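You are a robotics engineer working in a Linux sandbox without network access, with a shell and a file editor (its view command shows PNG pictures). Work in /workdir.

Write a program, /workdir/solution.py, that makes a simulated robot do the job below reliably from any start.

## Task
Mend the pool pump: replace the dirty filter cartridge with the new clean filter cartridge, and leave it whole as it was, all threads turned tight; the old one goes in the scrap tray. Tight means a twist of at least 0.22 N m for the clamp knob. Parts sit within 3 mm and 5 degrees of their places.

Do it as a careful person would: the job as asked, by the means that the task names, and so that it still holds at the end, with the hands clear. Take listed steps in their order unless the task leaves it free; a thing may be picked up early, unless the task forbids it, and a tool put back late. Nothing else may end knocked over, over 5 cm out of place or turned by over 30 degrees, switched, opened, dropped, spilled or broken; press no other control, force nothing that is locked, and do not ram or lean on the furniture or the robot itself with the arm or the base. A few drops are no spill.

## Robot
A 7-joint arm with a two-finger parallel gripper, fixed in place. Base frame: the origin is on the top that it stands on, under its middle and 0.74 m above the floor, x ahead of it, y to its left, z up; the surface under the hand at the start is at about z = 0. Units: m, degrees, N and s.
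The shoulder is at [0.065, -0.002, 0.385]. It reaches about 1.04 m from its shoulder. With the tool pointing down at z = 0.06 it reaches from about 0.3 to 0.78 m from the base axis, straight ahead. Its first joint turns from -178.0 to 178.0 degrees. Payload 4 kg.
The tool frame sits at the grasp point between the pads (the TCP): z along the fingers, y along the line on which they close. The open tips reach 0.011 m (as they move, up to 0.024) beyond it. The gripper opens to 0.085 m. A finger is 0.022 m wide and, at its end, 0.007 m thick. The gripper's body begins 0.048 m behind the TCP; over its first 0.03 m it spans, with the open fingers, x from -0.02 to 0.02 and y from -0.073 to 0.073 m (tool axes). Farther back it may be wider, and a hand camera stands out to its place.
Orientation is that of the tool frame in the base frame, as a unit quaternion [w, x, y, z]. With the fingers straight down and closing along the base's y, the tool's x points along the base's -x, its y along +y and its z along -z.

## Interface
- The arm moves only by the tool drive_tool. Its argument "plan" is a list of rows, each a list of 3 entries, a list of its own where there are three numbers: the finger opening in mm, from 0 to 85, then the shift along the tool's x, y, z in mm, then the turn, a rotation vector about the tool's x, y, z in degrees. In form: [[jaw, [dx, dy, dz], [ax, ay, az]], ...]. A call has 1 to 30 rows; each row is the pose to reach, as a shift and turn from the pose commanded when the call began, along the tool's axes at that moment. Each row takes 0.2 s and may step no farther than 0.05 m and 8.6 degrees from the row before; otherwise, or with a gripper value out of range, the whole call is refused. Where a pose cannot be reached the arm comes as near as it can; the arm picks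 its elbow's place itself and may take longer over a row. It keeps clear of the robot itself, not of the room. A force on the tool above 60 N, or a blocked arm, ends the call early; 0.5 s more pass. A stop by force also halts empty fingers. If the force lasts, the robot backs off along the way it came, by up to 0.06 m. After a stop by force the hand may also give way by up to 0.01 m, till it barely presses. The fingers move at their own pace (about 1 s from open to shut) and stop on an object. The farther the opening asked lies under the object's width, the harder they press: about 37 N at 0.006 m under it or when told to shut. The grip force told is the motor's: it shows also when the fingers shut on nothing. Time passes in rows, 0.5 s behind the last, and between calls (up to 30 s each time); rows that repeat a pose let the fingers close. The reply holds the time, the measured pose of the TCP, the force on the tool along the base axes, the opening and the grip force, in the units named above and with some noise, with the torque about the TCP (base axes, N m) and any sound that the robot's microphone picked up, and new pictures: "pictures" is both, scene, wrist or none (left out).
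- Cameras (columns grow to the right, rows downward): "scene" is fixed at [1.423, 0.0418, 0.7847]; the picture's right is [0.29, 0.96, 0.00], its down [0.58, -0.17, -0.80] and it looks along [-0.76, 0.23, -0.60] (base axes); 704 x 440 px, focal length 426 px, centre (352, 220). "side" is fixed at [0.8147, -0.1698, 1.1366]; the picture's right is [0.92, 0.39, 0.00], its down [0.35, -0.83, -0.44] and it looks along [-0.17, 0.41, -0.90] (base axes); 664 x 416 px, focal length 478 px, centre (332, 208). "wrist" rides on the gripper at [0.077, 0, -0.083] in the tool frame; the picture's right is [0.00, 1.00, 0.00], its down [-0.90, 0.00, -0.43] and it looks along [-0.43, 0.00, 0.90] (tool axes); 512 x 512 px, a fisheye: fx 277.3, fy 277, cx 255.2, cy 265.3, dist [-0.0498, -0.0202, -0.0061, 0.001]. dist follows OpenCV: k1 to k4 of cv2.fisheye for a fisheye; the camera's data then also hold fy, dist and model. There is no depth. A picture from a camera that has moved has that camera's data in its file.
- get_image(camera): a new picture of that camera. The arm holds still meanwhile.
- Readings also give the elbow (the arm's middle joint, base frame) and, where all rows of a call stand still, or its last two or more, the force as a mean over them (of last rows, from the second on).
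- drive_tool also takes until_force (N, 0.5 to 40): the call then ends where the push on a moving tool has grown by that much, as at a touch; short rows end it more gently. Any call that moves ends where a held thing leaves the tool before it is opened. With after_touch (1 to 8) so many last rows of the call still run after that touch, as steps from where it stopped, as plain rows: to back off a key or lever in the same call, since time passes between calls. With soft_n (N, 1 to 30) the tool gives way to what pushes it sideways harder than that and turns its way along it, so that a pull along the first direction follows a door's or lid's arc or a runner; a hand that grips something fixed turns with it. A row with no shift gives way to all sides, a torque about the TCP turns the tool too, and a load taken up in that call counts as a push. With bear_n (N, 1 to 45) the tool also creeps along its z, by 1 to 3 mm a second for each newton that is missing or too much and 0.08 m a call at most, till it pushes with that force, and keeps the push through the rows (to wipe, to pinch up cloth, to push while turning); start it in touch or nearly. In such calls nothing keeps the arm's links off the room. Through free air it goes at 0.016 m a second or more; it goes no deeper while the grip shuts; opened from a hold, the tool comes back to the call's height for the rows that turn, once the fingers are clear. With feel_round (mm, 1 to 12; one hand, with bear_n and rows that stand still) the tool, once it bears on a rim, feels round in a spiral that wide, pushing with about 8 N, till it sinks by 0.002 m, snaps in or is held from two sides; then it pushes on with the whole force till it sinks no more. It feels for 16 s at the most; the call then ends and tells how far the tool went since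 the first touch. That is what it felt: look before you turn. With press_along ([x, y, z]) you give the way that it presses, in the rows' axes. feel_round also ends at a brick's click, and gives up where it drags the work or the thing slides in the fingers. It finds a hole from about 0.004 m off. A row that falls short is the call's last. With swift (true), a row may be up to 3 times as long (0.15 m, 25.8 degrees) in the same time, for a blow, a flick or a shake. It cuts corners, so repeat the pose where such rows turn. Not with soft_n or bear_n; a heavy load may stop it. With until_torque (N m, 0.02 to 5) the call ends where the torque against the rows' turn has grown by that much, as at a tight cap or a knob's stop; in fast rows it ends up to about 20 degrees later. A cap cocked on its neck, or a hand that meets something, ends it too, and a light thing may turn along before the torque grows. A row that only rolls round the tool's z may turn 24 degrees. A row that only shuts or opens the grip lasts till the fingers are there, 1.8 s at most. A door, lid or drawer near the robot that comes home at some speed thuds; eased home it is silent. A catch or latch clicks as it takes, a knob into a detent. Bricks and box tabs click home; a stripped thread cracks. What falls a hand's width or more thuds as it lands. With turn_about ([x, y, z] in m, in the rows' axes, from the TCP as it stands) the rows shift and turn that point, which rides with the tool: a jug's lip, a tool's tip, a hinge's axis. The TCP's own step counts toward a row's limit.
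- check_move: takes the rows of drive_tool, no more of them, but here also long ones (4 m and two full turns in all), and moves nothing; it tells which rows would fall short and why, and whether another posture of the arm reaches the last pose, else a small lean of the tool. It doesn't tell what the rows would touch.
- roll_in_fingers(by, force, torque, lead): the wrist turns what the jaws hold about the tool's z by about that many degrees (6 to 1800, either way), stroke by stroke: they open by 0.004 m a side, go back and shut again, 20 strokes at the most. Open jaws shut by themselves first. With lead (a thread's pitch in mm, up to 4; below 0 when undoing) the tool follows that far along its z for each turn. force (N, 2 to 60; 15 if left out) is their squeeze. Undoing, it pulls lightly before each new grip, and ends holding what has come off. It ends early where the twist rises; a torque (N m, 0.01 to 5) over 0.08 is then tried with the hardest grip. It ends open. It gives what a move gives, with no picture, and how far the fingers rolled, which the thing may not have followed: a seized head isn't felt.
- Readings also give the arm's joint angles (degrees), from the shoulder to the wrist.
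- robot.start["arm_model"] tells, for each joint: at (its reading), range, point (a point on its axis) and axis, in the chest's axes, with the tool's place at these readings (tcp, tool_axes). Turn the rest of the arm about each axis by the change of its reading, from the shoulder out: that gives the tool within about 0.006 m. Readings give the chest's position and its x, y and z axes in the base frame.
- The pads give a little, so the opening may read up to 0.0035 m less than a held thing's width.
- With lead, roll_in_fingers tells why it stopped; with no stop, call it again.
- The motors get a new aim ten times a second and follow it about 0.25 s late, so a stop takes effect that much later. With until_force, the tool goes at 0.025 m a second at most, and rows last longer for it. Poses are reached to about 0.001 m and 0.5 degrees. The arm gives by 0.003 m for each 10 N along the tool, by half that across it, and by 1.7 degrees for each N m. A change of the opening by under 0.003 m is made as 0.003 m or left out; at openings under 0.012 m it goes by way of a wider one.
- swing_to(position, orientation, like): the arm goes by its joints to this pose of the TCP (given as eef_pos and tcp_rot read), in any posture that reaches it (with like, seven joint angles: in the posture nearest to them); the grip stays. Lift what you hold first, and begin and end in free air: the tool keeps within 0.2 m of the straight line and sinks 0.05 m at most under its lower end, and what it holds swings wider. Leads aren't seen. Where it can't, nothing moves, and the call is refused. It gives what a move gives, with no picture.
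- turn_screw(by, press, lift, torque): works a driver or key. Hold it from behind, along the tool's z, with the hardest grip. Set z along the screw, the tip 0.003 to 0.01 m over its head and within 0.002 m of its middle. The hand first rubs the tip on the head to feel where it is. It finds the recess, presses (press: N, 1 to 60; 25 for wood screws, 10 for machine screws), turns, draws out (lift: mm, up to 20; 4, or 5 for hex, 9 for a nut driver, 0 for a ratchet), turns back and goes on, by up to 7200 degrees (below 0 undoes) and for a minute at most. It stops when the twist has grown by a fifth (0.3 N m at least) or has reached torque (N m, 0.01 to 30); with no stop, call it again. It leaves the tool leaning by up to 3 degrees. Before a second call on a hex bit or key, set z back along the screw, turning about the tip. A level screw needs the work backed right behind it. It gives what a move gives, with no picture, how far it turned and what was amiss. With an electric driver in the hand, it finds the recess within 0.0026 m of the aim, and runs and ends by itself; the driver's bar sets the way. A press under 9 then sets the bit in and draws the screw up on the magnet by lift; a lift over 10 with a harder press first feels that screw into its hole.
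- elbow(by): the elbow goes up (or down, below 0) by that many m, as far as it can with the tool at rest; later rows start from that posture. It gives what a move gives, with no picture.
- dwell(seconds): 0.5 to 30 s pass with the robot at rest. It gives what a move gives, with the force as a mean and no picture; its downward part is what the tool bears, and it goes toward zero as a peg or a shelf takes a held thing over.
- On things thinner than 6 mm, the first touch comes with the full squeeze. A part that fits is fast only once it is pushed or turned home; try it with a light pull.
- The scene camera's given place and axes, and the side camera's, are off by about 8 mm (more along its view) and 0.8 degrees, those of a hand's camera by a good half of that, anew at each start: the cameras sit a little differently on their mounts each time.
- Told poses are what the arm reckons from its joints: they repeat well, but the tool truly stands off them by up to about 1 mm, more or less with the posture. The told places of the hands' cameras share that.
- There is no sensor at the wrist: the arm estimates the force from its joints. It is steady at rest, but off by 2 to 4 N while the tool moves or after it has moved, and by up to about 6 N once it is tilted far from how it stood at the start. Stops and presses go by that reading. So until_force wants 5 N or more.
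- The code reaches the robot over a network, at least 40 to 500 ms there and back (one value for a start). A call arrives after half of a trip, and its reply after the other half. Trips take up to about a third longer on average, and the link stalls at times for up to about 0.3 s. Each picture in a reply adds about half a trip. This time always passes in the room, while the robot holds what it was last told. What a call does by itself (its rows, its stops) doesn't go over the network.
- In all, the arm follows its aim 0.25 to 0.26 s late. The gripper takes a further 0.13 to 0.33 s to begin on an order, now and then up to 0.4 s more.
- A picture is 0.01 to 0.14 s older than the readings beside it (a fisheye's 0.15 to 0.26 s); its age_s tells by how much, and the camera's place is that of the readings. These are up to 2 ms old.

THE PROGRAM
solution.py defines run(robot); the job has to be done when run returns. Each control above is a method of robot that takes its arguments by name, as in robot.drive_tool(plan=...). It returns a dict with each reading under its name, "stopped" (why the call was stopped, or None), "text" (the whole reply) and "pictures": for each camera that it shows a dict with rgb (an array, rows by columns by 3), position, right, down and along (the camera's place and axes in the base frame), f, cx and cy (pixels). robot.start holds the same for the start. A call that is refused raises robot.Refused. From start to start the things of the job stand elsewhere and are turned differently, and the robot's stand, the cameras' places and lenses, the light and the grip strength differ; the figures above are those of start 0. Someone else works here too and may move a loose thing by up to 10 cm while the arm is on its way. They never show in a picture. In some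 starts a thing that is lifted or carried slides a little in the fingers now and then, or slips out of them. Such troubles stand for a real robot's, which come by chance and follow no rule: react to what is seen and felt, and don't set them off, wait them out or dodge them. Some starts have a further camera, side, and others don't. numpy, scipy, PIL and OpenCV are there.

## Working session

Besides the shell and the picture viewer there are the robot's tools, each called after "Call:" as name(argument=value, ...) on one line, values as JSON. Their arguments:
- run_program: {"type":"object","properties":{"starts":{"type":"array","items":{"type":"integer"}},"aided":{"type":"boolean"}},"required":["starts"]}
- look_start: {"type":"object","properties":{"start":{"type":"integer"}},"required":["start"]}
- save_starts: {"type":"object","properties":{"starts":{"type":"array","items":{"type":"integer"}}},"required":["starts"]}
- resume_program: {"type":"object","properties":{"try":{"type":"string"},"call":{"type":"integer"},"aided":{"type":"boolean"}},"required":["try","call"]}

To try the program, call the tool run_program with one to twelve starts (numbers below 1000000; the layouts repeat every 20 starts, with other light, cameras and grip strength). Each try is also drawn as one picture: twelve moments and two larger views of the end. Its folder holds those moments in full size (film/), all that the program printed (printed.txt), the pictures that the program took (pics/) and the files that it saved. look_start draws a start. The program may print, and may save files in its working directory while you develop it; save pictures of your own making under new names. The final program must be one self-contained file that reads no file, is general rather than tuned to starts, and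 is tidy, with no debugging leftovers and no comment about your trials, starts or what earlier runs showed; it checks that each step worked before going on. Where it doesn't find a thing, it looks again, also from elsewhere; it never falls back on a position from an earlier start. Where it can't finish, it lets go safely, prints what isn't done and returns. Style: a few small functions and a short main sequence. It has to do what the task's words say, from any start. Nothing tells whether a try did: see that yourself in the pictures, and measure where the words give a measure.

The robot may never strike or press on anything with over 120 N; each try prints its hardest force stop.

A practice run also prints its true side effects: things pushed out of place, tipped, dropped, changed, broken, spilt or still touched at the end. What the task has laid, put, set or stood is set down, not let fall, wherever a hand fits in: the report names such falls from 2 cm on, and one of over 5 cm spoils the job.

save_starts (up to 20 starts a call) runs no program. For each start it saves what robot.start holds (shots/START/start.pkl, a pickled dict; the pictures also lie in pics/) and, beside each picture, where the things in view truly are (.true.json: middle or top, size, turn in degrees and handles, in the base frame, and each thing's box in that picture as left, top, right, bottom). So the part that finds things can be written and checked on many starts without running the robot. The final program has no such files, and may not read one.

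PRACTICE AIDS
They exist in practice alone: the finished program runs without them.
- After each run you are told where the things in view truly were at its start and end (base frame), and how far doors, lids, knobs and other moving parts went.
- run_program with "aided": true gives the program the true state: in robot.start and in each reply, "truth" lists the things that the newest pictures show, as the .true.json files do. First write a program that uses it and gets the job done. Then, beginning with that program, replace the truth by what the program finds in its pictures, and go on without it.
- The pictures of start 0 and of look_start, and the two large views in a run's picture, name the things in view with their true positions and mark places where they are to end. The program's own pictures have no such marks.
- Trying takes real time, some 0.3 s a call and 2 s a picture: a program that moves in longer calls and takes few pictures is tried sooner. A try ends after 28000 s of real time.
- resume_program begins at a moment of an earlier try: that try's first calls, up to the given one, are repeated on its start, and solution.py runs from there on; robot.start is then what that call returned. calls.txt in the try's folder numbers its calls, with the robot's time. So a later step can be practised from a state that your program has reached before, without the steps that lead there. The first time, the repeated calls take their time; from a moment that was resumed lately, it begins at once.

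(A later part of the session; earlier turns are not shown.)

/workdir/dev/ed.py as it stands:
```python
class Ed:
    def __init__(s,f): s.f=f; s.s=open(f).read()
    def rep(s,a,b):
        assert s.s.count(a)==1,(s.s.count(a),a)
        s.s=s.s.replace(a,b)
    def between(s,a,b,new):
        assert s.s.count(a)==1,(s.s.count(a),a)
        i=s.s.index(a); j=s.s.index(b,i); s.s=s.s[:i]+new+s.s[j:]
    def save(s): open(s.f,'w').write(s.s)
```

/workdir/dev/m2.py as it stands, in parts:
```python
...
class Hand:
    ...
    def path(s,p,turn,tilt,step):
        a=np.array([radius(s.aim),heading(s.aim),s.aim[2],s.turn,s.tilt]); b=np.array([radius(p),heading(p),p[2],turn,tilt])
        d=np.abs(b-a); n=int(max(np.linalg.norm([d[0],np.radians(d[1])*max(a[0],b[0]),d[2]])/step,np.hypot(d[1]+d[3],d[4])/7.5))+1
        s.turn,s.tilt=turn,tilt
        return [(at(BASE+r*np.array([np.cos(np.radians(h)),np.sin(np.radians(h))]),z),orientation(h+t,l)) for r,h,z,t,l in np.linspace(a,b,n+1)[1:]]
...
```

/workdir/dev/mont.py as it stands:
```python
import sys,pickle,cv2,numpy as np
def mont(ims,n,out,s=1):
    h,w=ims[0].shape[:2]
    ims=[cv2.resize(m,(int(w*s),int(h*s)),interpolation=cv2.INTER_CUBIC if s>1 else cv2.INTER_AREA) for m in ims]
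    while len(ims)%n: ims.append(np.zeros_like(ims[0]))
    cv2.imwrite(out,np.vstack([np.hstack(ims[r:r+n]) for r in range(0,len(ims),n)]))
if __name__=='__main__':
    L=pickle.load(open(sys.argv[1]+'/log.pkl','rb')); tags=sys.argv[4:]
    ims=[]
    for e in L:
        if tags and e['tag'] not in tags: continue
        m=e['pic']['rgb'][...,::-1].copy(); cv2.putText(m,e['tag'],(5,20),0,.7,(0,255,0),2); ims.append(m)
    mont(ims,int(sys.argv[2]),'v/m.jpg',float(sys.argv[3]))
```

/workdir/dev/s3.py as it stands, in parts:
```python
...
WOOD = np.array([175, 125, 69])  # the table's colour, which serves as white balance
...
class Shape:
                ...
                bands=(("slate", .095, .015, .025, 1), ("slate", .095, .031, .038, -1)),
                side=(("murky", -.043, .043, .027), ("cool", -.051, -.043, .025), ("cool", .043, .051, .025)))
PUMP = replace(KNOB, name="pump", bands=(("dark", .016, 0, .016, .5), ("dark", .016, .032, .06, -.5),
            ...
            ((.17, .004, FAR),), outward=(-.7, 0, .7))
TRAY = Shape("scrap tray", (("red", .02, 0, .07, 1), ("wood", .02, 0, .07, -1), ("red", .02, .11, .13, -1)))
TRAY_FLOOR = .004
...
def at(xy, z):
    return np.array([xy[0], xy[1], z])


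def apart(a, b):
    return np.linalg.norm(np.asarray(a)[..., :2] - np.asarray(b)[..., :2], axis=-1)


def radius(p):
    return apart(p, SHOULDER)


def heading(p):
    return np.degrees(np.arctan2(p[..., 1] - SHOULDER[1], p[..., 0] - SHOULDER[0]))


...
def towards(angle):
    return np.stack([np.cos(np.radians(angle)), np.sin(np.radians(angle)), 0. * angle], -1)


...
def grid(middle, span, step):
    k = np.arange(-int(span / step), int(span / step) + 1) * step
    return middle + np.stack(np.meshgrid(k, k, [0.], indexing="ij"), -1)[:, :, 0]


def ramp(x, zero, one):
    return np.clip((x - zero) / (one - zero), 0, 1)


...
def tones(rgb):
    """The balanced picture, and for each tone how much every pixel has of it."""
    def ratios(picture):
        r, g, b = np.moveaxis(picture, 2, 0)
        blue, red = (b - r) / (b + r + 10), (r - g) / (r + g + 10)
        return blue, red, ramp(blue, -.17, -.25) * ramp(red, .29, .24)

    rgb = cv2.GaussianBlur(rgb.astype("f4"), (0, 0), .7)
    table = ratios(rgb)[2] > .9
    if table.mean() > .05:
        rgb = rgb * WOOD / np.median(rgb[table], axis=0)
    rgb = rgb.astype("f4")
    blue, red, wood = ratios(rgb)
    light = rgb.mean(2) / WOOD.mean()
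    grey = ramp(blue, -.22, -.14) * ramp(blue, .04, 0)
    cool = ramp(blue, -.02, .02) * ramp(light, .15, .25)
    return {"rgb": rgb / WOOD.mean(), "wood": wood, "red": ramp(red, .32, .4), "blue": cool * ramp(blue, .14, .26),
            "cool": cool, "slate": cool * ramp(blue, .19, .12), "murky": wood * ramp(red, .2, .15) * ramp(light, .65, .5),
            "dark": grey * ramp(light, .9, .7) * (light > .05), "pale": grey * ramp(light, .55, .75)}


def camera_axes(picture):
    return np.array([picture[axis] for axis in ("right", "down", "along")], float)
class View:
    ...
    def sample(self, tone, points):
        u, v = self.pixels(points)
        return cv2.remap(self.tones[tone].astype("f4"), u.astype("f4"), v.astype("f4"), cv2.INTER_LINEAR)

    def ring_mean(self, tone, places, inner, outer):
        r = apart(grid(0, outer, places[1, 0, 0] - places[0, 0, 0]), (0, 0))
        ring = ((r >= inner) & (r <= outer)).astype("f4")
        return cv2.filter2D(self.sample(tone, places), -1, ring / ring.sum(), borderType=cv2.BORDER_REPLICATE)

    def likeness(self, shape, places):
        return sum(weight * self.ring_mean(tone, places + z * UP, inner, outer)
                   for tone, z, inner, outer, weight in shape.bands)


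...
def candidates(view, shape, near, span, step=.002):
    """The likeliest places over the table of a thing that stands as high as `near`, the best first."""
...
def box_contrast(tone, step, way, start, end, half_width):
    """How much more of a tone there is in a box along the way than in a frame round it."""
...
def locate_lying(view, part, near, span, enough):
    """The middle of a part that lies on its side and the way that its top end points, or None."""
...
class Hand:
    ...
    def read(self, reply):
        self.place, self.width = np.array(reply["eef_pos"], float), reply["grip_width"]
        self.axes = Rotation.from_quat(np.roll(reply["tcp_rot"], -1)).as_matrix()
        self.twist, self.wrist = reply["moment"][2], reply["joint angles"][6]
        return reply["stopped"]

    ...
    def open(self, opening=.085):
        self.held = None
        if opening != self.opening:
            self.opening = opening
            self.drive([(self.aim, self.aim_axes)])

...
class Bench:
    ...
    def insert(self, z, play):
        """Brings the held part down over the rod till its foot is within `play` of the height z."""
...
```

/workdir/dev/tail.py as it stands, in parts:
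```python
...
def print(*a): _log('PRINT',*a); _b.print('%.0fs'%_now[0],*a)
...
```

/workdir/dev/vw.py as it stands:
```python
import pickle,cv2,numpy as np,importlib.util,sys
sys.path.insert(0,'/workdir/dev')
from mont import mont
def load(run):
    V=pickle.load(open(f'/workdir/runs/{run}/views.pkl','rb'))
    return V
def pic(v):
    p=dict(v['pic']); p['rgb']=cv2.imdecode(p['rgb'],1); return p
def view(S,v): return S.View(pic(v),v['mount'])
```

```bash
cd /workdir && grep -n "locate_lying\|PRINT\|STEP" runs/023_start7/trace.txt | head -60; echo; grep -n "locate_lying\|PRINT\|STEP\|STOP" runs/023_start9/trace.txt | head -60
```

```text
1:   0.0 ==== STEP find_pump
18:  30.2 ==== STEP remove_knob
79: 159.5 ==== STEP remove_dome
106: 196.3 ==== STEP scrap_dirty_cartridge
130: 256.4 PRINT Setback: TEST drop dirty cartridge{'centre': [0.682, 0.069, 0.027], 'tilt': 90, 'yaw': 19.0}.
150: 299.2 locate_lying v36 dirty cartridge [500.5 274.6   0. ] 0.48 0.17  -> ([653.5  76.6  27. ],110) 
152: 304.8 locate_lying v37 dirty cartridge [653.5  76.6  27. ] 0.04 0.35  -> None 
154: 310.9 locate_lying v38 dirty cartridge [500.5 274.6   0. ] 0.48 0.17  -> None 
156: 315.5 locate_lying v39 dirty cartridge [500.5 274.6   0. ] 0.48 0.17  -> None 
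158: 321.0 locate_lying v40 dirty cartridge [500.5 274.6   0. ] 0.48 0.17  -> None 
160: 326.5 locate_lying v41 dirty cartridge [500.5 274.6   0. ] 0.48 0.17  -> None 
162: 330.7 locate_lying v42 dirty cartridge [500.5 274.6   0. ] 0.48 0.17  -> None 
163: 330.7 PRINT Setback: the dirty cartridge is nowhere to be seen.
183: 376.3 locate_lying v55 dirty cartridge [500.5 274.6   0. ] 0.48 0.17  -> ([656.5  76.6  27. ],110) 
185: 381.9 locate_lying v56 dirty cartridge [656.5  76.6  27. ] 0.04 0.35  -> None 
187: 388.2 locate_lying v57 dirty cartridge [500.5 274.6   0. ] 0.48 0.17  -> None 
189: 392.1 locate_lying v58 dirty cartridge [500.5 274.6   0. ] 0.48 0.17  -> None 
191: 397.0 locate_lying v59 dirty cartridge [500.5 274.6   0. ] 0.48 0.17  -> None 
193: 402.2 locate_lying v60 dirty cartridge [500.5 274.6   0. ] 0.48 0.17  -> None 
195: 406.4 locate_lying v61 dirty cartridge [500.5 274.6   0. ] 0.48 0.17  -> None 
196: 406.4 PRINT Setback: the dirty cartridge is nowhere to be seen.
216: 448.3 locate_lying v74 dirty cartridge [500.5 274.6   0. ] 0.48 0.17  -> ([653.5  76.6  27. ],110) 
218: 453.9 locate_lying v75 dirty cartridge [653.5  76.6  27. ] 0.04 0.35  -> None 
220: 460.1 locate_lying v76 dirty cartridge [500.5 274.6   0. ] 0.48 0.17  -> None 
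222: 464.0 locate_lying v77 dirty cartridge [500.5 274.6   0. ] 0.48 0.17  -> None 
224: 468.8 locate_lying v78 dirty cartridge [500.5 274.6   0. ] 0.48 0.17  -> None 
226: 474.1 locate_lying v79 dirty cartridge [500.5 274.6   0. ] 0.48 0.17  -> None 
228: 478.5 locate_lying v80 dirty cartridge [500.5 274.6   0. ] 0.48 0.17  -> None 
229: 478.5 PRINT Setback: the dirty cartridge is nowhere to be seen.
247: 521.0 locate_lying v92 dirty cartridge [500.5 274.6   0. ] 0.48 0.17  -> ([656.5  76.6  27. ],110) 
249: 525.7 locate_lying v93 dirty cartridge [656.5  76.6  27. ] 0.04 0.35  -> None 
251: 530.7 locate_lying v94 dirty cartridge [500.5 274.6   0. ] 0.48 0.17  -> None 
253: 534.4 locate_lying v95 dirty cartridge [500.5 274.6   0. ] 0.48 0.17  -> None 
255: 539.1 locate_lying v96 dirty cartridge [500.5 274.6   0. ] 0.48 0.17  -> ([677.5  67.6  27. ],110) 
257: 542.7 locate_lying v97 dirty cartridge [677.5  67.6  27. ] 0.04 0.35  -> None 
259: 549.1 locate_lying v98 dirty cartridge [500.5 274.6   0. ] 0.48 0.17  -> None 
261: 553.2 locate_lying v99 dirty cartridge [500.5 274.6   0. ] 0.48 0.17  -> None 
262: 553.2 PRINT Setback: the dirty cartridge is nowhere to be seen.
282: 595.7 locate_lying v112 dirty cartridge [500.5 274.6   0. ] 0.48 0.17  -> ([653.5  76.6  27. ],110) 
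284: 601.1 locate_lying v113 dirty cartridge [653.5  76.6  27. ] 0.04 0.35  -> None 
286: 606.8 locate_lying v114 dirty cartridge [500.5 274.6   0. ] 0.48 0.17  -> None 
288: 611.1 locate_lying v115 dirty cartridge [500.5 274.6   0. ] 0.48 0.17  -> None 
290: 615.7 locate_lying v116 dirty cartridge [500.5 274.6   0. ] 0.48 0.17  -> None 
292: 621.5 locate_lying v117 dirty cartridge [500.5 274.6   0. ] 0.48 0.17  -> None 
294: 626.4 locate_lying v118 dirty cartridge [500.5 274.6   0. ] 0.48 0.17  -> None 
295: 626.4 PRINT Setback: the dirty cartridge is nowhere to be seen.
315: 670.1 locate_lying v131 dirty cartridge [500.5 274.6   0. ] 0.48 0.17  -> ([653.5  76.6  27. ],110) 
317: 675.6 locate_lying v132 dirty cartridge [653.5  76.6  27. ] 0.04 0.35  -> None 
319: 681.3 locate_lying v133 dirty cartridge [500.5 274.6   0. ] 0.48 0.17  -> None 
321: 685.0 locate_lying v134 dirty cartridge [500.5 274.6   0. ] 0.48 0.17  -> None 
323: 689.6 locate_lying v135 dirty cartridge [500.5 274.6   0. ] 0.48 0.17  -> None 
325: 694.7 locate_lying v136 dirty cartridge [500.5 274.6   0. ] 0.48 0.17  -> None 
327: 698.7 locate_lying v137 dirty cartridge [500.5 274.6   0. ] 0.48 0.17  -> None 
328: 698.7 PRINT Setback: the dirty cartridge is nowhere to be seen.
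346: 738.0 locate_lying v149 dirty cartridge [500.5 274.6   0. ] 0.48 0.17  -> ([656.5  76.6  27. ],110) 
348: 742.7 locate_lying v150 dirty cartridge [656.5  76.6  27. ] 0.04 0.35  -> None 
350: 747.8 locate_lying v151 dirty cartridge [500.5 274.6   0. ] 0.48 0.17  -> None 
352: 751.7 locate_lying v152 dirty cartridge [500.5 274.6   0. ] 0.48 0.17  -> None 
354: 756.5 locate_lying v153 dirty cartridge [500.5 274.6   0. ] 0.48 0.17  -> None 
356: 762.0 locate_lying v154 dirty cartridge [500.5 274.6   0. ] 0.48 0.17  -> None 

1:   0.0 ==== STEP find_pump
19:  28.9 ==== STEP remove_knob
70: 152.4 STOP stopped in row 8: the force on the tool changed by as much as was aske [0.1001, 0.5001, 0.0247] [-1.1, -0.1, 3.1]
80: 160.5 ==== STEP remove_dome
97: 186.3 STOP stopped in row 8: the force on the tool changed by as much as was aske [0.0998, 0.3704, 0.114] [0.9, -1.7, 2.8]
107: 193.6 ==== STEP scrap_dirty_cartridge
125: 236.2 STOP stopped in row 21: the force on the tool changed by as much as was ask [-0.0609, 0.604, 0.0951] [-2.5, -1.6, -1.1]
131: 252.8 PRINT Setback: TEST drop dirty cartridge{'centre': [-0.065, 0.608, 0.027], 'tilt': 90, 'yaw': -82.0}.
140: 268.9 PRINT Setback: the arm did not get where it was sent.
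149: 291.1 PRINT Setback: the arm did not get where it was sent.
158: 311.8 PRINT Setback: the arm did not get where it was sent.
167: 332.7 PRINT Setback: the arm did not get where it was sent.
176: 351.9 PRINT Setback: the arm did not get where it was sent.
185: 372.8 PRINT Setback: the arm did not get where it was sent.
194: 393.9 PRINT Setback: the arm did not get where it was sent.
198: 399.9 PRINT Not done: put the dirty cartridge in the scrap tray; fit the clean cartridge; put the dome back; set the knob on its thread; turn the knob tight.
```

```bash
cd /workdir && sed -n 120,150p runs/023_start9/trace.txt | cut -c1-220; cat > /tmp/a.py <<'E'
import sys; sys.path.insert(0,'/workdir/dev')
from vw import *
import s3 as S
V=load('023_start7')
ims=[]
for n in (37,56,97):
    v=view(S,V[n]); P=S.grid(np.array([.682,.069,.027]),.09,.0005)
    rgb=v.sample('rgb',P)
    im=np.clip(rgb*S.WOOD.mean(),0,255).astype('u1')[...,::-1]
    r,g,b=np.moveaxis(rgb*S.WOOD.mean(),2,0); blue=(b-r)/(b+r+10)
    bl=cv2.applyColorMap(np.clip((blue+.3)/.5*255,0,255).astype('u1'),cv2.COLORMAP_JET)
    ims+= [im,bl,cv2.cvtColor((v.sample('cool',P)*255).astype('u1'),8),cv2.cvtColor((v.sample('murky',P)*255).astype('u1'),8)]
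    w=S.towards(109.)
    for s in (-.052,-.049,-.046,-.043,-.04,.04,.043,.046,.049,.052):
        p=(np.array([.682,.069,.045])+s*w).reshape(1,1,3); c=v.sample('rgb',p)[0,0]*S.WOOD.mean(); print(n,s,c.round(),'%.2f'%((c[2]-c[0])/(c[2]+c[0]+10)))
mont(ims,4,'v/m.jpg')
E
python /tmp/a.py
```

```text
 214.8 take_hold  dirty cartridge [274.3 499.8  30. ]  -> None [-34.8  -0.3  91.9]
 218.3 to_height  0.312  -> False [274.3 500.4 312.3]
 220.8 bare_spot   -> [  9.5 605.3   0. ] 
 225.0   go [  9.5 605.3 312. ] turn -94 tilt 0 err [0.7 0.2 0.6] ang 0.3 [83.2, 48.1, -28.3, 55.1, 21.1, 81.0, -104.9] w 52.7
 229.0   go [-60.5 603.8 250. ] turn -94 tilt 53 err [-0.8  0.2  1.3] ang 0.3 [108.4, 74.8, -52.4, 43.6, 90.4, 114.9, -130.4] w 52.7
 236.2 STOP stopped in row 21: the force on the tool changed by as much as was ask [-0.0609, 0.604, 0.0951] [-2.5, -1.6, -1.1]
 236.2 to_height  0.06 0.008 {'until_force': 6} -> True [-60.9 604.   95.1]
 237.6 open   -> None w 85.3 Mz 0.03
 243.6 to_height  0.312  -> False [-59.9 604.5 301.3]
 248.0   go [237.7 413.4 400. ] turn 0 tilt 0 err [-0.3 -0.8 -0.1] ang 0.4 [24.8, 48.8, -91.9, 81.7, 49.0, 96.6, -43.1] w 85.3
 252.8 unwind  66.74  -> None [65.5, 20.2, -1.7, 82.8, 0.6, 77.3, -0.2]
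 252.8 PRINT Setback: TEST drop dirty cartridge{'centre': [-0.065, 0.608, 0.027], 'tilt': 90, 'yaw': -82.0}.
 252.8 open   -> None w 85.3 Mz 0.10
 253.9   go [237.7 413.4 400. ] turn 0 tilt 0 err [0.2 0.5 0.2] ang 0.4 [65.6, 19.9, -1.6, 83.1, 0.8, 76.8, -0.8] w 85.3
 254.7 unwind  66.74  -> None [65.6, 19.9, -1.6, 83.1, 0.7, 76.8, -0.8]
 258.4 locate v24 scrap tray [268.7 758.3   0. ] 0.13  -> [268.7 762.3   0. ] 
 260.9   go [242.2 424.9 312. ] turn 0 tilt 0 err [ 0.  -0.7  0. ] ang 0.5 [64.8, 25.5, -2.2, 91.7, 0.6, 62.7, -0.1] w 85.3
 262.0 locate v25 dirty cartridge [274.5 500.3  30. ] 0.13  -> None 
 263.0   go [242.2 424.9 312. ] turn 0 tilt 0 err [-0.1 -0.3 -0.2] ang 0.4 [64.9, 25.6, -2.2, 91.5, 0.7, 62.8, -0.2] w 85.3
 264.1 locate v26 dirty cartridge [274.5 500.3  30. ] 0.13  -> None 
 268.9 PRINT Setback: the arm did not get where it was sent.
 268.9 open   -> None w 85.3 Mz -0.04
 272.6   go [237.7 413.4 400. ] turn 0 tilt 0 err [-1.8  2.7 -1.2] ang 0.3 [44.2, 24.1, -34.5, 81.7, 13.4, 78.5, -12.1] w 85.3
 275.6 unwind  66.74  -> None [65.7, 19.9, -1.0, 83.1, 0.1, 77.0, 0.0]
 279.9 locate v28 scrap tray [268.7 762.3   0. ] 0.13  -> [268.7 760.3   0. ] 
 283.1   go [242.2 424.9 312. ] turn 0 tilt 0 err [ 0.1  1.  -0.2] ang 0.5 [65.8, 25.9, -1.6, 91.0, 1.2, 63.2, -0.9] w 85.3
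 284.2 locate v29 dirty cartridge [274.5 500.3  30. ] 0.13  -> None 
 285.2   go [242.2 424.9 312. ] turn 0 tilt 0 err [ 0.4  0.8 -0.3] ang 0.5 [65.8, 25.9, -1.6, 91.1, 1.2, 63.2, -0.8] w 85.3
 286.3 locate v30 dirty cartridge [274.5 500.3  30. ] 0.13  -> None 
 291.1 PRINT Setback: the arm did not get where it was sent.
 291.1 open   -> None w 85.3 Mz -0.08
37 -0.052 [180. 141.  98.] -0.29
37 -0.049 [138. 117.  96.] -0.17
37 -0.046 [99. 97. 95.] -0.02
37 -0.043 [82. 78. 74.] -0.05
37 -0.04 [64. 51. 34.] -0.27
37 0.04 [62. 58. 47.] -0.13
37 0.043 [86. 87. 87.] 0.00
37 0.046 [87. 88. 87.] 0.00
37 0.049 [64. 53. 43.] -0.18
37 0.052 [67. 43. 22.] -0.45
56 -0.052 [182. 143. 101.] -0.28
56 -0.049 [137. 117.  97.] -0.16
56 -0.046 [98. 97. 95.] -0.01
56 -0.043 [78. 75. 71.] -0.04
56 -0.04 [62. 49. 33.] -0.27
56 0.04 [66. 60. 48.] -0.15
56 0.043 [88. 89. 89.] 0.01
56 0.046 [85. 87. 88.] 0.01
56 0.049 [65. 53. 44.] -0.17
56 0.052 [65. 42. 22.] -0.45
97 -0.052 [179. 140.  96.] -0.29
97 -0.049 [141. 119.  96.] -0.18
97 -0.046 [100.  97.  93.] -0.03
97 -0.043 [81. 79. 74.] -0.04
97 -0.04 [63. 52. 33.] -0.28
97 0.04 [67. 59. 47.] -0.17
97 0.043 [84. 87. 86.] 0.01
97 0.046 [86. 88. 87.] 0.00
97 0.049 [70. 58. 49.] -0.17
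97 0.052 [68. 44. 24.] -0.44
```

View /workdir/v/m.jpg

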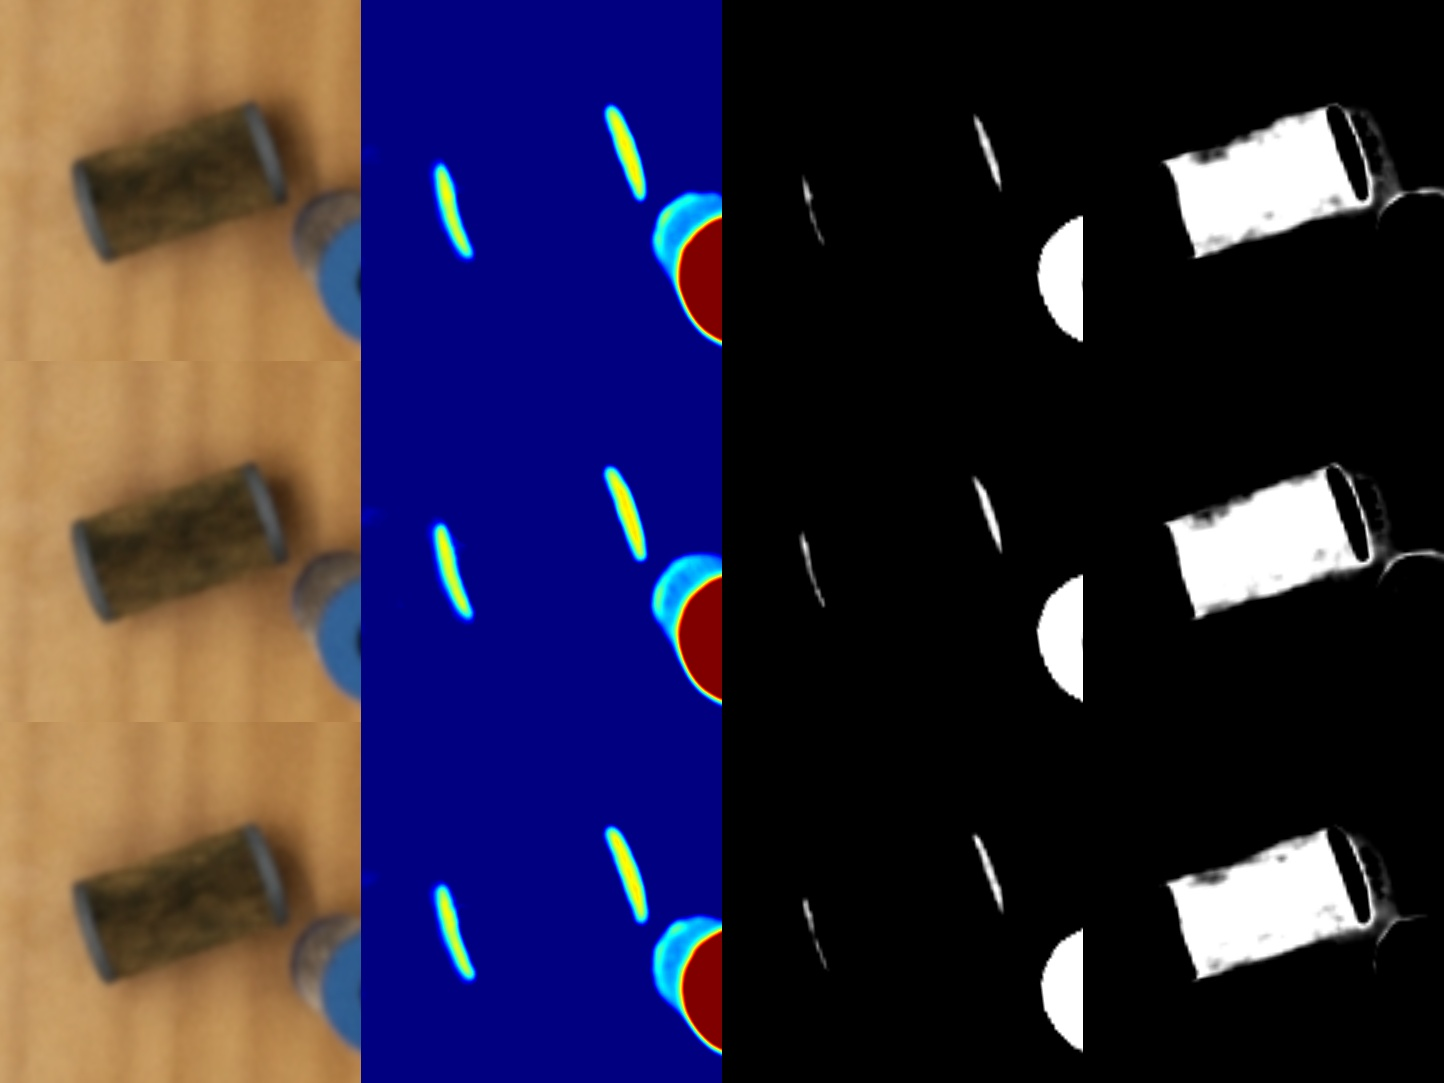

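```bash
cd /workdir && cat > /tmp/e.py <<'E'
import sys; sys.path.insert(0,'/workdir/dev')
from ed import Ed
e=Ed('/workdir/dev/s3.py')
e.rep('''("murky", -.043, .043, .027), ("cool", -.051, -.043, .025), ("cool", .043, .051, .025)''','''("murky", -.043, .043, .027), ("cold", -.051, -.043, .025), ("cold", .043, .051, .025)''')
e.rep('''    grey = ramp(blue, -.22, -.14) * ramp(blue, .04, 0)
    cool = ramp(blue, -.02, .02) * ramp(light, .15, .25)
    return {"rgb": rgb / WOOD.mean(), "wood": wood, "red": ramp(red, .32, .4), "blue": cool * ramp(blue, .14, .26),
            "cool": cool, "slate": cool * ramp(blue, .19, .12), "murky": wood * ramp(red, .2, .15) * ramp(light, .65, .5),
            "dark": grey * ramp(light, .9, .7) * (light > .05), "pale": grey * ramp(light, .55, .75)}
''','''    grey = ramp(blue, -.22, -.14) * ramp(blue, .04, 0)
    cool = ramp(blue, -.02, .02) * ramp(light, .15, .25)
    return {"rgb": rgb / WOOD.mean(), "wood": wood, "red": ramp(red, .32, .4),
            "cold": ramp(blue, -.2, -.1) * ramp(light, .15, .25), "cool": cool,
            "blue": cool * ramp(blue, .14, .26), "slate": cool * ramp(blue, .19, .12),
            "murky": wood * ramp(red, .2, .15) * ramp(light, .65, .5),
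            "dark": grey * ramp(light, .9, .7) * (light > .05), "pale": grey * ramp(light, .55, .75)}
''')
e.rep('''TRAY = Shape("scrap tray", (("red", .02, 0, .07, 1), ("wood", .02, 0, .07, -1), ("red", .02, .11, .13, -1)))''',
'''TRAY = Shape("scrap tray", (("red", .02, 0, .07, 1), ("wood", .02, 0, .07, -1), ("murky", .02, 0, .07, 1.7),
                            ("red", .02, .11, .13, -1)))''')
e.save()
E
python /tmp/e.py; cat > /tmp/b.py <<'E'
import sys,re,glob; sys.path.insert(0,'/workdir/dev')
from vw import *
import s3 as S, s3_backup as S0
from multiprocessing import Pool
def sc(S,view,part,near,span):
    step, ways = (.003, np.arange(0, 360, 10)) if span > .2 else (.001, np.arange(0, 360, 4))
    places = S.grid(S.at(near, part.girth), span + .07, step)
    maps = [view.sample(tone, places) for tone, *_ in part.side]
    score = np.array([np.prod([np.maximum(S.box_contrast(tone, step, way, *box[1:]), .02) for tone, box in zip(maps, part.side)], axis=0) for way in ways]) ** (1 / len(maps))
    score[:, (S.apart(places, near) > span) | (S.radius(places) < .2) | (S.radius(places) > .8)] = 0
    way, *best = np.unravel_index(score.argmax(), score.shape)
    return places[tuple(best)], ways[way], score.max()
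def job(run):
    cv2.setNumThreads(1)
    V=load(run); out=[]; n=0
    T=open(f'/workdir/runs/{run}/trace.txt').read()
    m=re.search(r"TEST drop dirty cartridge\{'centre': \[([^\]]*)\]",T); tr=np.array(eval(m.group(1))) if m else None
    for m in re.finditer(r'locate_lying v(\d+) (dirty cartridge|clean cartridge|filter dome) \[([^\]]*)\] (\S+)',T):
        n+=1
        if n>10: break
        near=np.array(m.group(3).split(),float)/1000; k=int(m.group(1))
        o=f'{run} v{k} {m.group(2)[:5]} span {m.group(4)}'
        for M in (S0,S):
            p,w,s=sc(M,view(M,V[k]),M.DIRTY,near,float(m.group(4)))
            o+=f' | {s:.2f} d={M.apart(p,tr)*1e3 if tr is not None else -1:.0f} w={w}'
        out.append(o)
    return out
if __name__=='__main__':
    runs=[r.split('/')[-1] for r in sorted(glob.glob('/workdir/runs/023_*'))]
    for o in Pool(8).map(job,runs): print('\n'.join(o))
E
nproc; time python /tmp/b.py
```

```text
2
023_start11 v52 clean span 0.48 | 0.15 d=243 w=110 | 0.16 d=240 w=110
023_start11 v53 clean span 0.48 | 0.16 d=60 w=270 | 0.17 d=294 w=120
023_start11 v54 clean span 0.04 | 0.23 d=48 w=92 | 0.18 d=48 w=92
023_start11 v55 clean span 0.04 | 0.23 d=49 w=92 | 0.18 d=49 w=92

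023_start2 v35 dirty span 0.48 | 0.52 d=3 w=40 | 0.59 d=2 w=40
023_start2 v36 dirty span 0.04 | 0.51 d=1 w=40 | 0.82 d=1 w=40
023_start2 v37 dirty span 0.04 | 0.49 d=1 w=40 | 0.81 d=1 w=40
023_start2 v86 filte span 0.48 | 0.16 d=472 w=110 | 0.26 d=452 w=120
023_start2 v87 filte span 0.04 | 0.13 d=420 w=116 | 0.11 d=432 w=104
023_start2 v88 filte span 0.04 | 0.13 d=418 w=120 | 0.11 d=432 w=264
023_start4 v33 dirty span 0.48 | 0.15 d=13 w=90 | 0.34 d=25 w=80
023_start4 v34 dirty span 0.48 | 0.22 d=5 w=80 | 0.55 d=11 w=80
023_start4 v35 dirty span 0.04 | 0.71 d=5 w=88 | 0.85 d=5 w=88
023_start4 v36 dirty span 0.04 | 0.70 d=4 w=88 | 0.84 d=4 w=88
023_start4 v82 filte span 0.48 | 0.16 d=36 w=110 | 0.16 d=31 w=110
023_start4 v83 filte span 0.04 | 0.13 d=407 w=220 | 0.12 d=393 w=20
023_start4 v84 filte span 0.04 | 0.13 d=408 w=40 | 0.11 d=394 w=200

023_start7 v36 dirty span 0.48 | 0.31 d=29 w=110 | 0.49 d=29 w=110
023_start7 v37 dirty span 0.04 | 0.26 d=2 w=108 | 0.78 d=1 w=108
023_start7 v38 dirty span 0.48 | 0.15 d=13 w=100 | 0.52 d=11 w=100
023_start7 v39 dirty span 0.48 | 0.15 d=15 w=240 | 0.40 d=15 w=110
023_start7 v40 dirty span 0.48 | 0.17 d=5 w=110 | 0.62 d=5 w=110
023_start7 v41 dirty span 0.48 | 0.16 d=93 w=150 | 0.29 d=89 w=150
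023_start7 v42 dirty span 0.48 | 0.15 d=11 w=110 | 0.53 d=8 w=100
023_start7 v55 dirty span 0.48 | 0.32 d=27 w=110 | 0.49 d=29 w=110
023_start7 v56 dirty span 0.04 | 0.31 d=2 w=108 | 0.79 d=1 w=108
023_start7 v57 dirty span 0.48 | 0.15 d=13 w=100 | 0.52 d=11 w=100
023_start8 v34 dirty span 0.48 | 0.17 d=27 w=80 | 0.41 d=42 w=90
023_start8 v35 dirty span 0.04 | 0.35 d=2 w=92 | 0.81 d=2 w=92
023_start8 v36 dirty span 0.04 | 0.39 d=1 w=92 | 0.81 d=1 w=92
023_start8 v66 clean span 0.48 | 0.15 d=489 w=150 | 0.19 d=66 w=80
023_start8 v67 clean span 0.04 | 0.10 d=61 w=96 | 0.13 d=134 w=132
023_start8 v68 clean span 0.48 | 0.21 d=42 w=110 | 0.15 d=42 w=110
023_start8 v69 clean span 0.04 | 0.24 d=50 w=108 | 0.18 d=50 w=108
023_start8 v70 clean span 0.04 | 0.24 d=49 w=108 | 0.18 d=49 w=108

real	0m31.412s
user	0m59.702s
sys	0m1.504s
```

```bash
cd /workdir && ls runs/023_start5 runs/012_start20 2>/dev/null | head -30; ls shots/0; cat > /tmp/c.py <<'E'
import sys,re,glob,json; sys.path.insert(0,'/workdir/dev')
from vw import *
import s3 as S, s3_backup as S0
from multiprocessing import Pool
def top(M,view,near,span,step):
    places = M.grid(near, span + .04, step)
    score = view.likeness(M.TRAY, places)
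    score[(M.apart(places, near) > span) | (M.radius(places) < .16) | (M.radius(places) > .86)] = 0
    if span > .2: score[view.ring_mean("wood", places * (1, 1, 0), .08, .14) < .4] = 0
    o=[]
    for _ in range(2):
        b=np.unravel_index(score.argmax(), score.shape); o.append((places[b],score[b])); score[M.apart(places,places[b])<.12]=0
    return o
def job(run):
    cv2.setNumThreads(1)
    V=load(run); out=[]; n=0
    T=open(f'/workdir/runs/{run}/trace.txt').read()
    pump=np.array(re.search(r'mount_error .*-> \(\[[^\]]*\],\[([^\]]*)\]',T).group(1).split(),float)/1000; pump[2]=0
    ms=list(re.finditer(r'locate v(\d+) scrap tray \[([^\]]*)\] (\S+)  -> (None|\[[^\]]*\])',T))
    ref=[np.array(m.group(4)[1:-1].split(),float)/1000 for m in ms if m.group(4)!='None'][0]
    for m in ms[:4]:
        near=np.array(m.group(2).split(),float)/1000; k=int(m.group(1)); o=f'{run} v{k} near'
        for M in (S0,S):
            o+=' |'+''.join(f' {s:.2f} d={M.apart(p,ref)*1e3:.0f}' for p,s in top(M,view(M,V[k]),near,.13,.002))
        out.append(o)
    for k,v in enumerate(V[:60]):
        if 'dist' not in v['pic'] or v['pic']['position'][2]>.46:
            o=f'{run} v{k} wide{"S" if "dist" not in v["pic"] else " "}'
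            for M in (S0,S):
                o+=' |'+''.join(f' {s:.2f} d={M.apart(p,ref)*1e3:.0f}' for p,s in top(M,view(M,V[k]),pump,.48,.004))
            out.append(o)
            n+=1
            if n>5: break
    return out
if __name__=='__main__':
    runs=[r.split('/')[-1] for r in sorted(glob.glob('/workdir/runs/023_*'))]
    for o in Pool(2).map(job,runs): print('\n'.join(o))
E
time python /tmp/c.py
```

```text
runs/023_start5:
calls.txt
film
film.png
pics
printed.txt
solution.py
trace.txt
views.pkl
pics
start.pkl
023_start11 v18 near | 0.98 d=0 0.00 d=249 | 0.98 d=0 0.00 d=249
023_start11 v24 near | 0.99 d=2 0.00 d=240 | 0.99 d=2 0.00 d=240
023_start11 v33 near | 0.63 d=2 0.00 d=242 | 0.65 d=2 0.00 d=242
023_start11 v0 wideS | 0.97 d=18 0.00 d=780 | 0.97 d=18 0.01 d=252
023_start11 v2 wide  | 1.00 d=15 0.00 d=780 | 1.00 d=15 0.02 d=527
023_start11 v17 wideS | 0.97 d=18 0.00 d=780 | 0.97 d=18 0.15 d=235
023_start11 v23 wide  | 1.00 d=15 0.00 d=780 | 1.00 d=15 0.28 d=147
023_start11 v27 wideS | 0.97 d=18 0.00 d=780 | 0.97 d=18 0.00 d=303
023_start11 v36 wideS | 0.34 d=22 0.00 d=780 | 0.79 d=15 0.00 d=303
023_start12 v18 near | 1.00 d=0 0.00 d=243 | 1.00 d=0 0.00 d=243
023_start12 v23 near | 0.19 d=7 0.00 d=240 | 0.68 d=7 0.00 d=240
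023_start12 v25 near | 0.28 d=6 0.00 d=253 | 0.76 d=6 0.00 d=253
023_start12 v29 near | 0.24 d=8 0.00 d=248 | 0.72 d=8 0.00 d=248
023_start12 v0 wideS | 0.98 d=21 0.00 d=780 | 0.98 d=21 0.01 d=372
023_start12 v2 wide  | 1.00 d=14 0.00 d=780 | 1.00 d=14 0.00 d=780
023_start12 v17 wideS | 0.98 d=18 0.00 d=780 | 0.98 d=18 0.14 d=259
023_start12 v24 wideS | 0.41 d=39 0.00 d=780 | 0.64 d=27 0.01 d=361
023_start12 v26 wide  | 0.28 d=10 0.00 d=780 | 0.73 d=10 0.19 d=444
023_start12 v27 wide  | 0.22 d=18 0.00 d=780 | 0.67 d=10 0.47 d=466
023_start2 v18 near | 0.98 d=0 0.00 d=246 | 0.98 d=0 0.00 d=246
023_start2 v24 near | 0.99 d=2 0.00 d=240 | 0.99 d=2 0.00 d=240
023_start2 v39 near | 0.99 d=2 0.00 d=239 | 0.99 d=2 0.00 d=239
023_start2 v45 near | 0.64 d=8 0.00 d=239 | 0.66 d=8 0.00 d=239
023_start2 v0 wideS | 0.99 d=8 0.00 d=778 | 0.99 d=8 0.03 d=652
023_start2 v2 wide  | 1.00 d=9 0.00 d=778 | 1.00 d=9 0.22 d=225
023_start2 v17 wideS | 0.99 d=8 0.00 d=778 | 0.99 d=8 0.17 d=254
023_start2 v23 wide  | 1.00 d=18 0.00 d=778 | 1.00 d=18 0.35 d=142
023_start2 v27 wideS | 0.99 d=8 0.00 d=778 | 0.99 d=8 0.02 d=652
023_start2 v29 wide  | 0.99 d=0 0.00 d=778 | 0.99 d=0 0.37 d=462
023_start4 v18 near | 0.99 d=0 0.00 d=233 | 0.99 d=0 0.00 d=233
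023_start4 v23 near | 0.39 d=15 0.00 d=240 | 0.82 d=7 0.00 d=240
023_start4 v38 near | 0.98 d=3 0.00 d=226 | 0.98 d=3 0.00 d=226
023_start4 v44 near | 0.68 d=0 0.00 d=243 | 0.69 d=0 0.00 d=243
023_start4 v0 wideS | 0.98 d=6 0.00 d=781 | 0.98 d=6 0.01 d=368
023_start4 v2 wide  | 1.00 d=12 0.00 d=781 | 1.00 d=12 0.16 d=438
023_start4 v17 wideS | 0.86 d=17 0.00 d=781 | 0.87 d=19 0.19 d=235
023_start4 v26 wideS | 0.54 d=30 0.00 d=781 | 0.71 d=14 0.01 d=356
023_start4 v28 wide  | 0.45 d=14 0.00 d=781 | 0.80 d=7 0.27 d=445
023_start4 v29 wide  | 0.46 d=27 0.00 d=781 | 0.77 d=6 0.48 d=462
023_start5 v18 near | 0.99 d=0 0.00 d=259 | 0.99 d=0 0.00 d=259
023_start5 v23 near | 0.18 d=13 0.00 d=240 | 0.65 d=13 0.00 d=240
023_start5 v25 near | 0.29 d=13 0.00 d=268 | 0.77 d=13 0.00 d=268
023_start5 v31 near | 0.19 d=14 0.00 d=240 | 0.66 d=13 0.00 d=240
023_start5 v0 wideS | 0.99 d=18 0.00 d=782 | 0.99 d=18 0.01 d=372
023_start5 v2 wide  | 1.00 d=14 0.00 d=782 | 1.00 d=14 0.01 d=551
023_start5 v17 wideS | 0.99 d=18 0.00 d=782 | 0.99 d=18 0.16 d=256
023_start5 v24 wideS | 0.40 d=36 0.00 d=782 | 0.69 d=22 0.01 d=369
023_start5 v26 wide  | 0.31 d=17 0.00 d=782 | 0.74 d=13 0.04 d=446
023_start5 v27 wide  | 0.24 d=20 0.00 d=782 | 0.68 d=13 0.47 d=500
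023_start7 v18 near | 0.97 d=0 0.00 d=264 | 0.97 d=0 0.00 d=264
023_start7 v24 near | 1.00 d=6 0.00 d=240 | 1.00 d=6 0.00 d=240
023_start7 v43 near | 1.00 d=4 0.00 d=243 | 1.00 d=4 0.00 d=243
023_start7 v62 near | 1.00 d=6 0.00 d=242 | 1.00 d=6 0.00 d=242
023_start7 v0 wideS | 0.85 d=69 0.05 d=52 | 0.85 d=69 0.05 d=52
023_start7 v2 wide  | 1.00 d=10 0.00 d=579 | 1.00 d=10 0.35 d=225
023_start7 v17 wideS | 0.93 d=42 0.00 d=579 | 0.93 d=42 0.15 d=208
023_start7 v23 wide  | 1.00 d=22 0.00 d=579 | 1.00 d=22 0.35 d=139
023_start7 v27 wideS | 0.91 d=42 0.00 d=579 | 0.91 d=42 0.00 d=344
023_start7 v29 wide  | 1.00 d=16 0.00 d=579 | 1.00 d=16 0.21 d=229
023_start8 v18 near | 0.98 d=0 0.00 d=260 | 0.98 d=0 0.00 d=260
023_start8 v24 near | 1.00 d=6 0.00 d=240 | 1.00 d=6 0.00 d=240
023_start8 v38 near | 1.00 d=6 0.00 d=246 | 1.00 d=6 0.00 d=246
023_start8 v44 near | 0.73 d=3 0.00 d=246 | 0.73 d=3 0.00 d=246
023_start8 v0 wideS | 0.97 d=42 0.00 d=581 | 0.97 d=42 0.01 d=272
023_start8 v2 wide  | 1.00 d=22 0.00 d=581 | 1.00 d=22 0.21 d=225
023_start8 v17 wideS | 0.97 d=42 0.00 d=581 | 0.97 d=42 0.15 d=210
023_start8 v23 wide  | 1.00 d=23 0.00 d=581 | 1.00 d=23 0.33 d=135
023_start8 v27 wideS | 0.97 d=42 0.00 d=581 | 0.97 d=42 0.01 d=337
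023_start8 v29 wide  | 1.00 d=16 0.00 d=581 | 1.00 d=16 0.21 d=227
023_start9 v18 near | 1.00 d=0 0.00 d=233 | 1.00 d=0 0.00 d=233
023_start9 v24 near | 1.00 d=2 0.00 d=240 | 1.00 d=2 0.00 d=240
023_start9 v28 near | 1.00 d=2 0.00 d=238 | 1.00 d=2 0.00 d=238
023_start9 v32 near | 1.00 d=2 0.00 d=239 | 1.00 d=2 0.00 d=239
023_start9 v0 wideS | 0.99 d=19 0.00 d=932 | 0.99 d=19 0.04 d=709
023_start9 v2 wide  | 1.00 d=14 0.00 d=932 | 1.00 d=14 0.11 d=737
023_start9 v17 wideS | 0.99 d=18 0.00 d=932 | 0.99 d=18 0.20 d=304
023_start9 v23 wide  | 1.00 d=6 0.00 d=932 | 1.00 d=6 0.20 d=655
023_start9 v27 wideS | 0.99 d=18 0.00 d=932 | 0.99 d=18 0.11 d=709
023_start9 v31 wideS | 0.99 d=18 0.00 d=932 | 0.99 d=18 0.11 d=709
real	0m5.355s
user	0m8.817s
sys	0m1.455s
```

```bash
cd /workdir && sed -i 's/("murky", .02, 0, .07, 1.7)/("murky", .02, 0, .07, 1)/' dev/s3.py && python /tmp/c.py | awk -F'|' '{print $1 "|" $3}' | grep -E "start(12|4|5) " ; python /tmp/c.py | awk -F'|' '{split($3,a," "); if (a[3]>m) m=a[3]} END {print "max second", m}'; sed -n 1,400p runs/023_start9/calls.txt | awk '$0 ~ /26[4-9]\./' | cut -c1-300; cat > /tmp/d.py <<'E'
import sys; sys.path.insert(0,'/workdir/dev')
from vw import *
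import s3 as S
V=load('023_start9'); v=view(S,V[27])
for p in S.candidates(v,S.DIRTY,np.array([.2745,.5,0]),.48,.004): print(p,S.heading(p),S.radius(p))
print(S.locate_lying(v,S.DIRTY,np.array([.2745,.5,0]),.48,.17))
cv2.imwrite('v/m.jpg',cv2.resize(pic(V[27])['rgb'][...,::-1],None,fx=2,fy=2))
E
python /tmp/d.py
```

```text
023_start12 v18 near | 1.00 d=0 0.00 d=243
023_start12 v23 near | 0.48 d=7 0.00 d=240
023_start12 v25 near | 0.56 d=6 0.00 d=253
023_start12 v29 near | 0.52 d=8 0.00 d=248
023_start12 v0 wideS | 0.98 d=21 0.00 d=358
023_start12 v2 wide  | 1.00 d=14 0.00 d=780
023_start12 v17 wideS | 0.98 d=18 0.00 d=341
023_start12 v24 wideS | 0.54 d=30 0.00 d=358
023_start12 v26 wide  | 0.55 d=10 0.00 d=780
023_start12 v27 wide  | 0.48 d=14 0.00 d=780
023_start4 v18 near | 0.99 d=0 0.00 d=233
023_start4 v23 near | 0.64 d=9 0.00 d=240
023_start4 v38 near | 0.98 d=3 0.00 d=226
023_start4 v44 near | 0.69 d=0 0.00 d=243
023_start4 v0 wideS | 0.98 d=6 0.00 d=781
023_start4 v2 wide  | 1.00 d=12 0.00 d=781
023_start4 v17 wideS | 0.86 d=19 0.00 d=781
023_start4 v26 wideS | 0.62 d=30 0.00 d=781
023_start4 v28 wide  | 0.65 d=10 0.00 d=781
023_start4 v29 wide  | 0.62 d=15 0.00 d=781
023_start5 v18 near | 0.99 d=0 0.00 d=259
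023_start5 v23 near | 0.45 d=13 0.00 d=240
023_start5 v25 near | 0.57 d=13 0.00 d=268
023_start5 v31 near | 0.46 d=13 0.00 d=240
023_start5 v0 wideS | 0.99 d=18 0.00 d=782
023_start5 v2 wide  | 1.00 d=14 0.00 d=782
023_start5 v17 wideS | 0.99 d=18 0.00 d=782
023_start5 v24 wideS | 0.56 d=24 0.00 d=782
023_start5 v26 wide  | 0.56 d=13 0.00 d=782
023_start5 v27 wide  | 0.49 d=17 0.00 d=782
max second 0.05
148 264.1 s dwell
149 264.2 s get_image
150 264.4 s get_image
151 268.9 s drive_tool
[-0.0575  0.156   0.    ] 126.98724674855315 0.19530040962578646
[0.1145 0.384  0.    ] 81.92212714779724 0.3878482306263624
(array([-0.0525,  0.596 ,  0.027 ]), np.int64(20))
```

View /workdir/v/m.jpg

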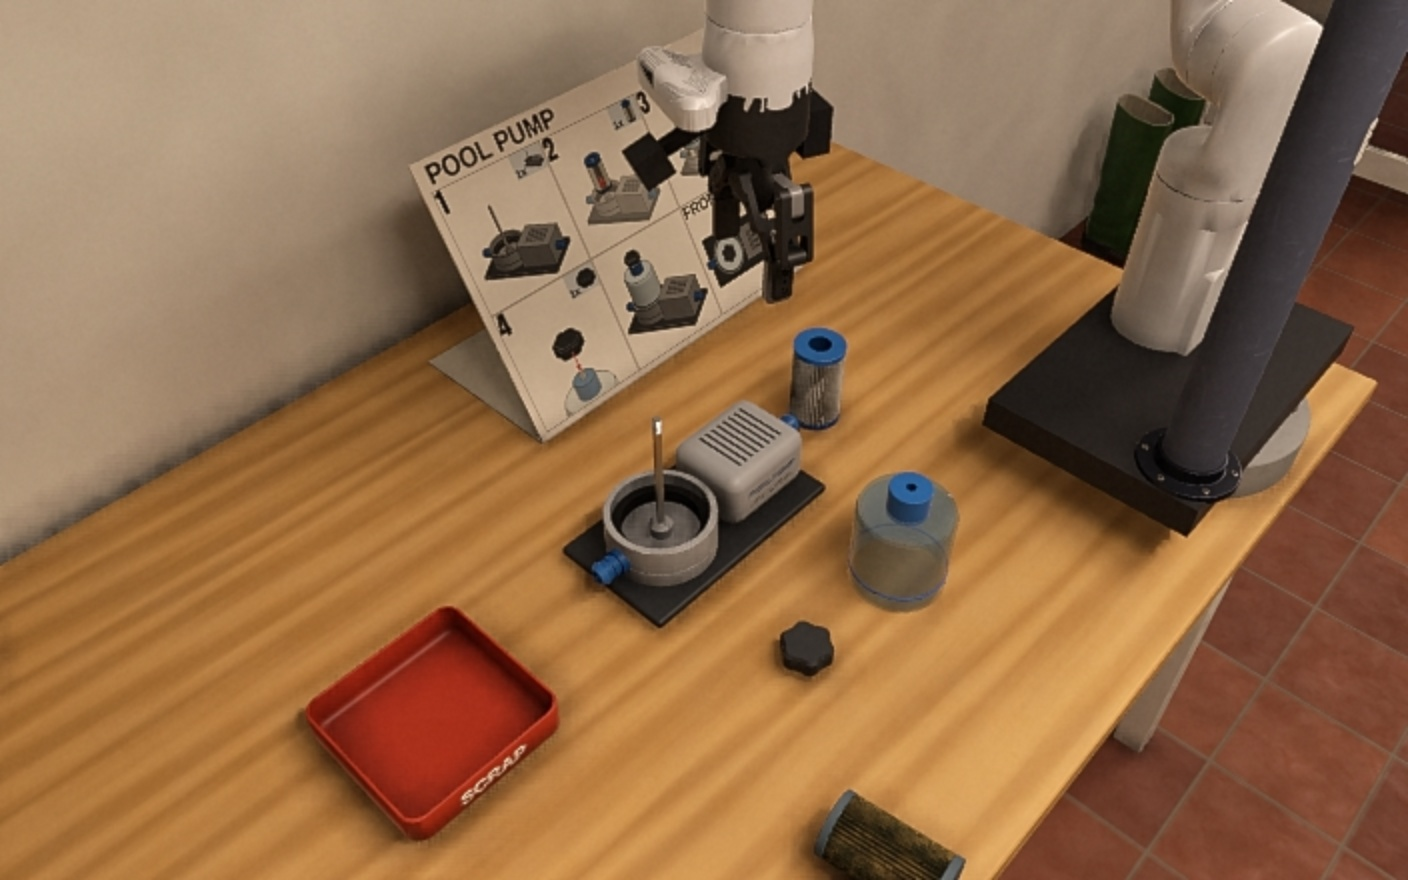

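```bash
cd /workdir && cat > /tmp/f.py <<'E'
import sys,glob,json,pickle; sys.path.insert(0,'/workdir/dev')
import numpy as np, s3 as S
for s in range(20):
    st=pickle.load(open(f'shots/{s}/start.pkl','rb')); h0=S.heading(np.array(st['eef_pos'])); T={}
    for f in glob.glob(f'shots/{s}/pics/*.true.json'):
        d=json.load(open(f)); d=d if isinstance(d,list) else d.get('things',d)
        for t in d: T[t['name']]=t
    o=f'{s:2d} h0 {h0:5.0f} '
    for n in ('clamp knob','clean filter cartridge','scrap tray'):
        t=T.get(n)
        if t: p=np.array(t.get('centre') or t.get('top')); o+=f' | {n[:6]} dh {S.heading(p)-h0:4.0f} r {S.radius(p):.2f}'
    print(o)
E
python /tmp/f.py
```

```text
 0 h0    65  | clamp  dh  -33 r 0.52 | clean  dh  -50 r 0.80
 1 h0    29  | clamp  dh  -44 r 0.47 | clean  dh  -51 r 0.74
 2 h0   -44  | clamp  dh   32 r 0.43 | clean  dh    5 r 0.58
 3 h0   110  | clamp  dh  -42 r 0.55 | clean  dh  -58 r 0.78
 4 h0    11  | clamp  dh  -26 r 0.47 | clean  dh  -43 r 0.45 | scrap  dh    1 r 0.28
 5 h0   -20  | clamp  dh    4 r 0.47 | clean  dh   -6 r 0.75
 6 h0    23  | clamp  dh   44 r 0.54 | clean  dh   17 r 0.32
 7 h0    23  | clamp  dh    9 r 0.52 | clean  dh  -10 r 0.67 | scrap  dh   33 r 0.33
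 8 h0    -5  | clamp  dh   37 r 0.52 | clean  dh   22 r 0.76
 9 h0    59  | clamp  dh    7 r 0.54 | clean  dh  -12 r 0.34
10 h0    74  | clamp  dh   -4 r 0.51 | clean  dh  -17 r 0.80 | scrap  dh   19 r 0.29
11 h0   -17  | clamp  dh    6 r 0.43 | clean  dh  -11 r 0.63
12 h0   -57  | clamp  dh   41 r 0.47 | clean  dh   33 r 0.71
13 h0    24  | clamp  dh   42 r 0.54 | clean  dh   10 r 0.27
14 h0    -7  | clamp  dh   -9 r 0.47 | clean  dh  -19 r 0.76
15 h0    40  | clamp  dh   27 r 0.54 | clean  dh    7 r 0.36
16 h0    32  | clamp  dh   35 r 0.54 | clean  dh   10 r 0.37
17 h0    26  | clamp  dh   13 r 0.44 | clean  dh   -7 r 0.75
18 h0   -30  | clamp  dh   12 r 0.51 | clean  dh  -15 r 0.66
19 h0   -47  | clamp  dh   35 r 0.43 | clean  dh   21 r 0.78
```

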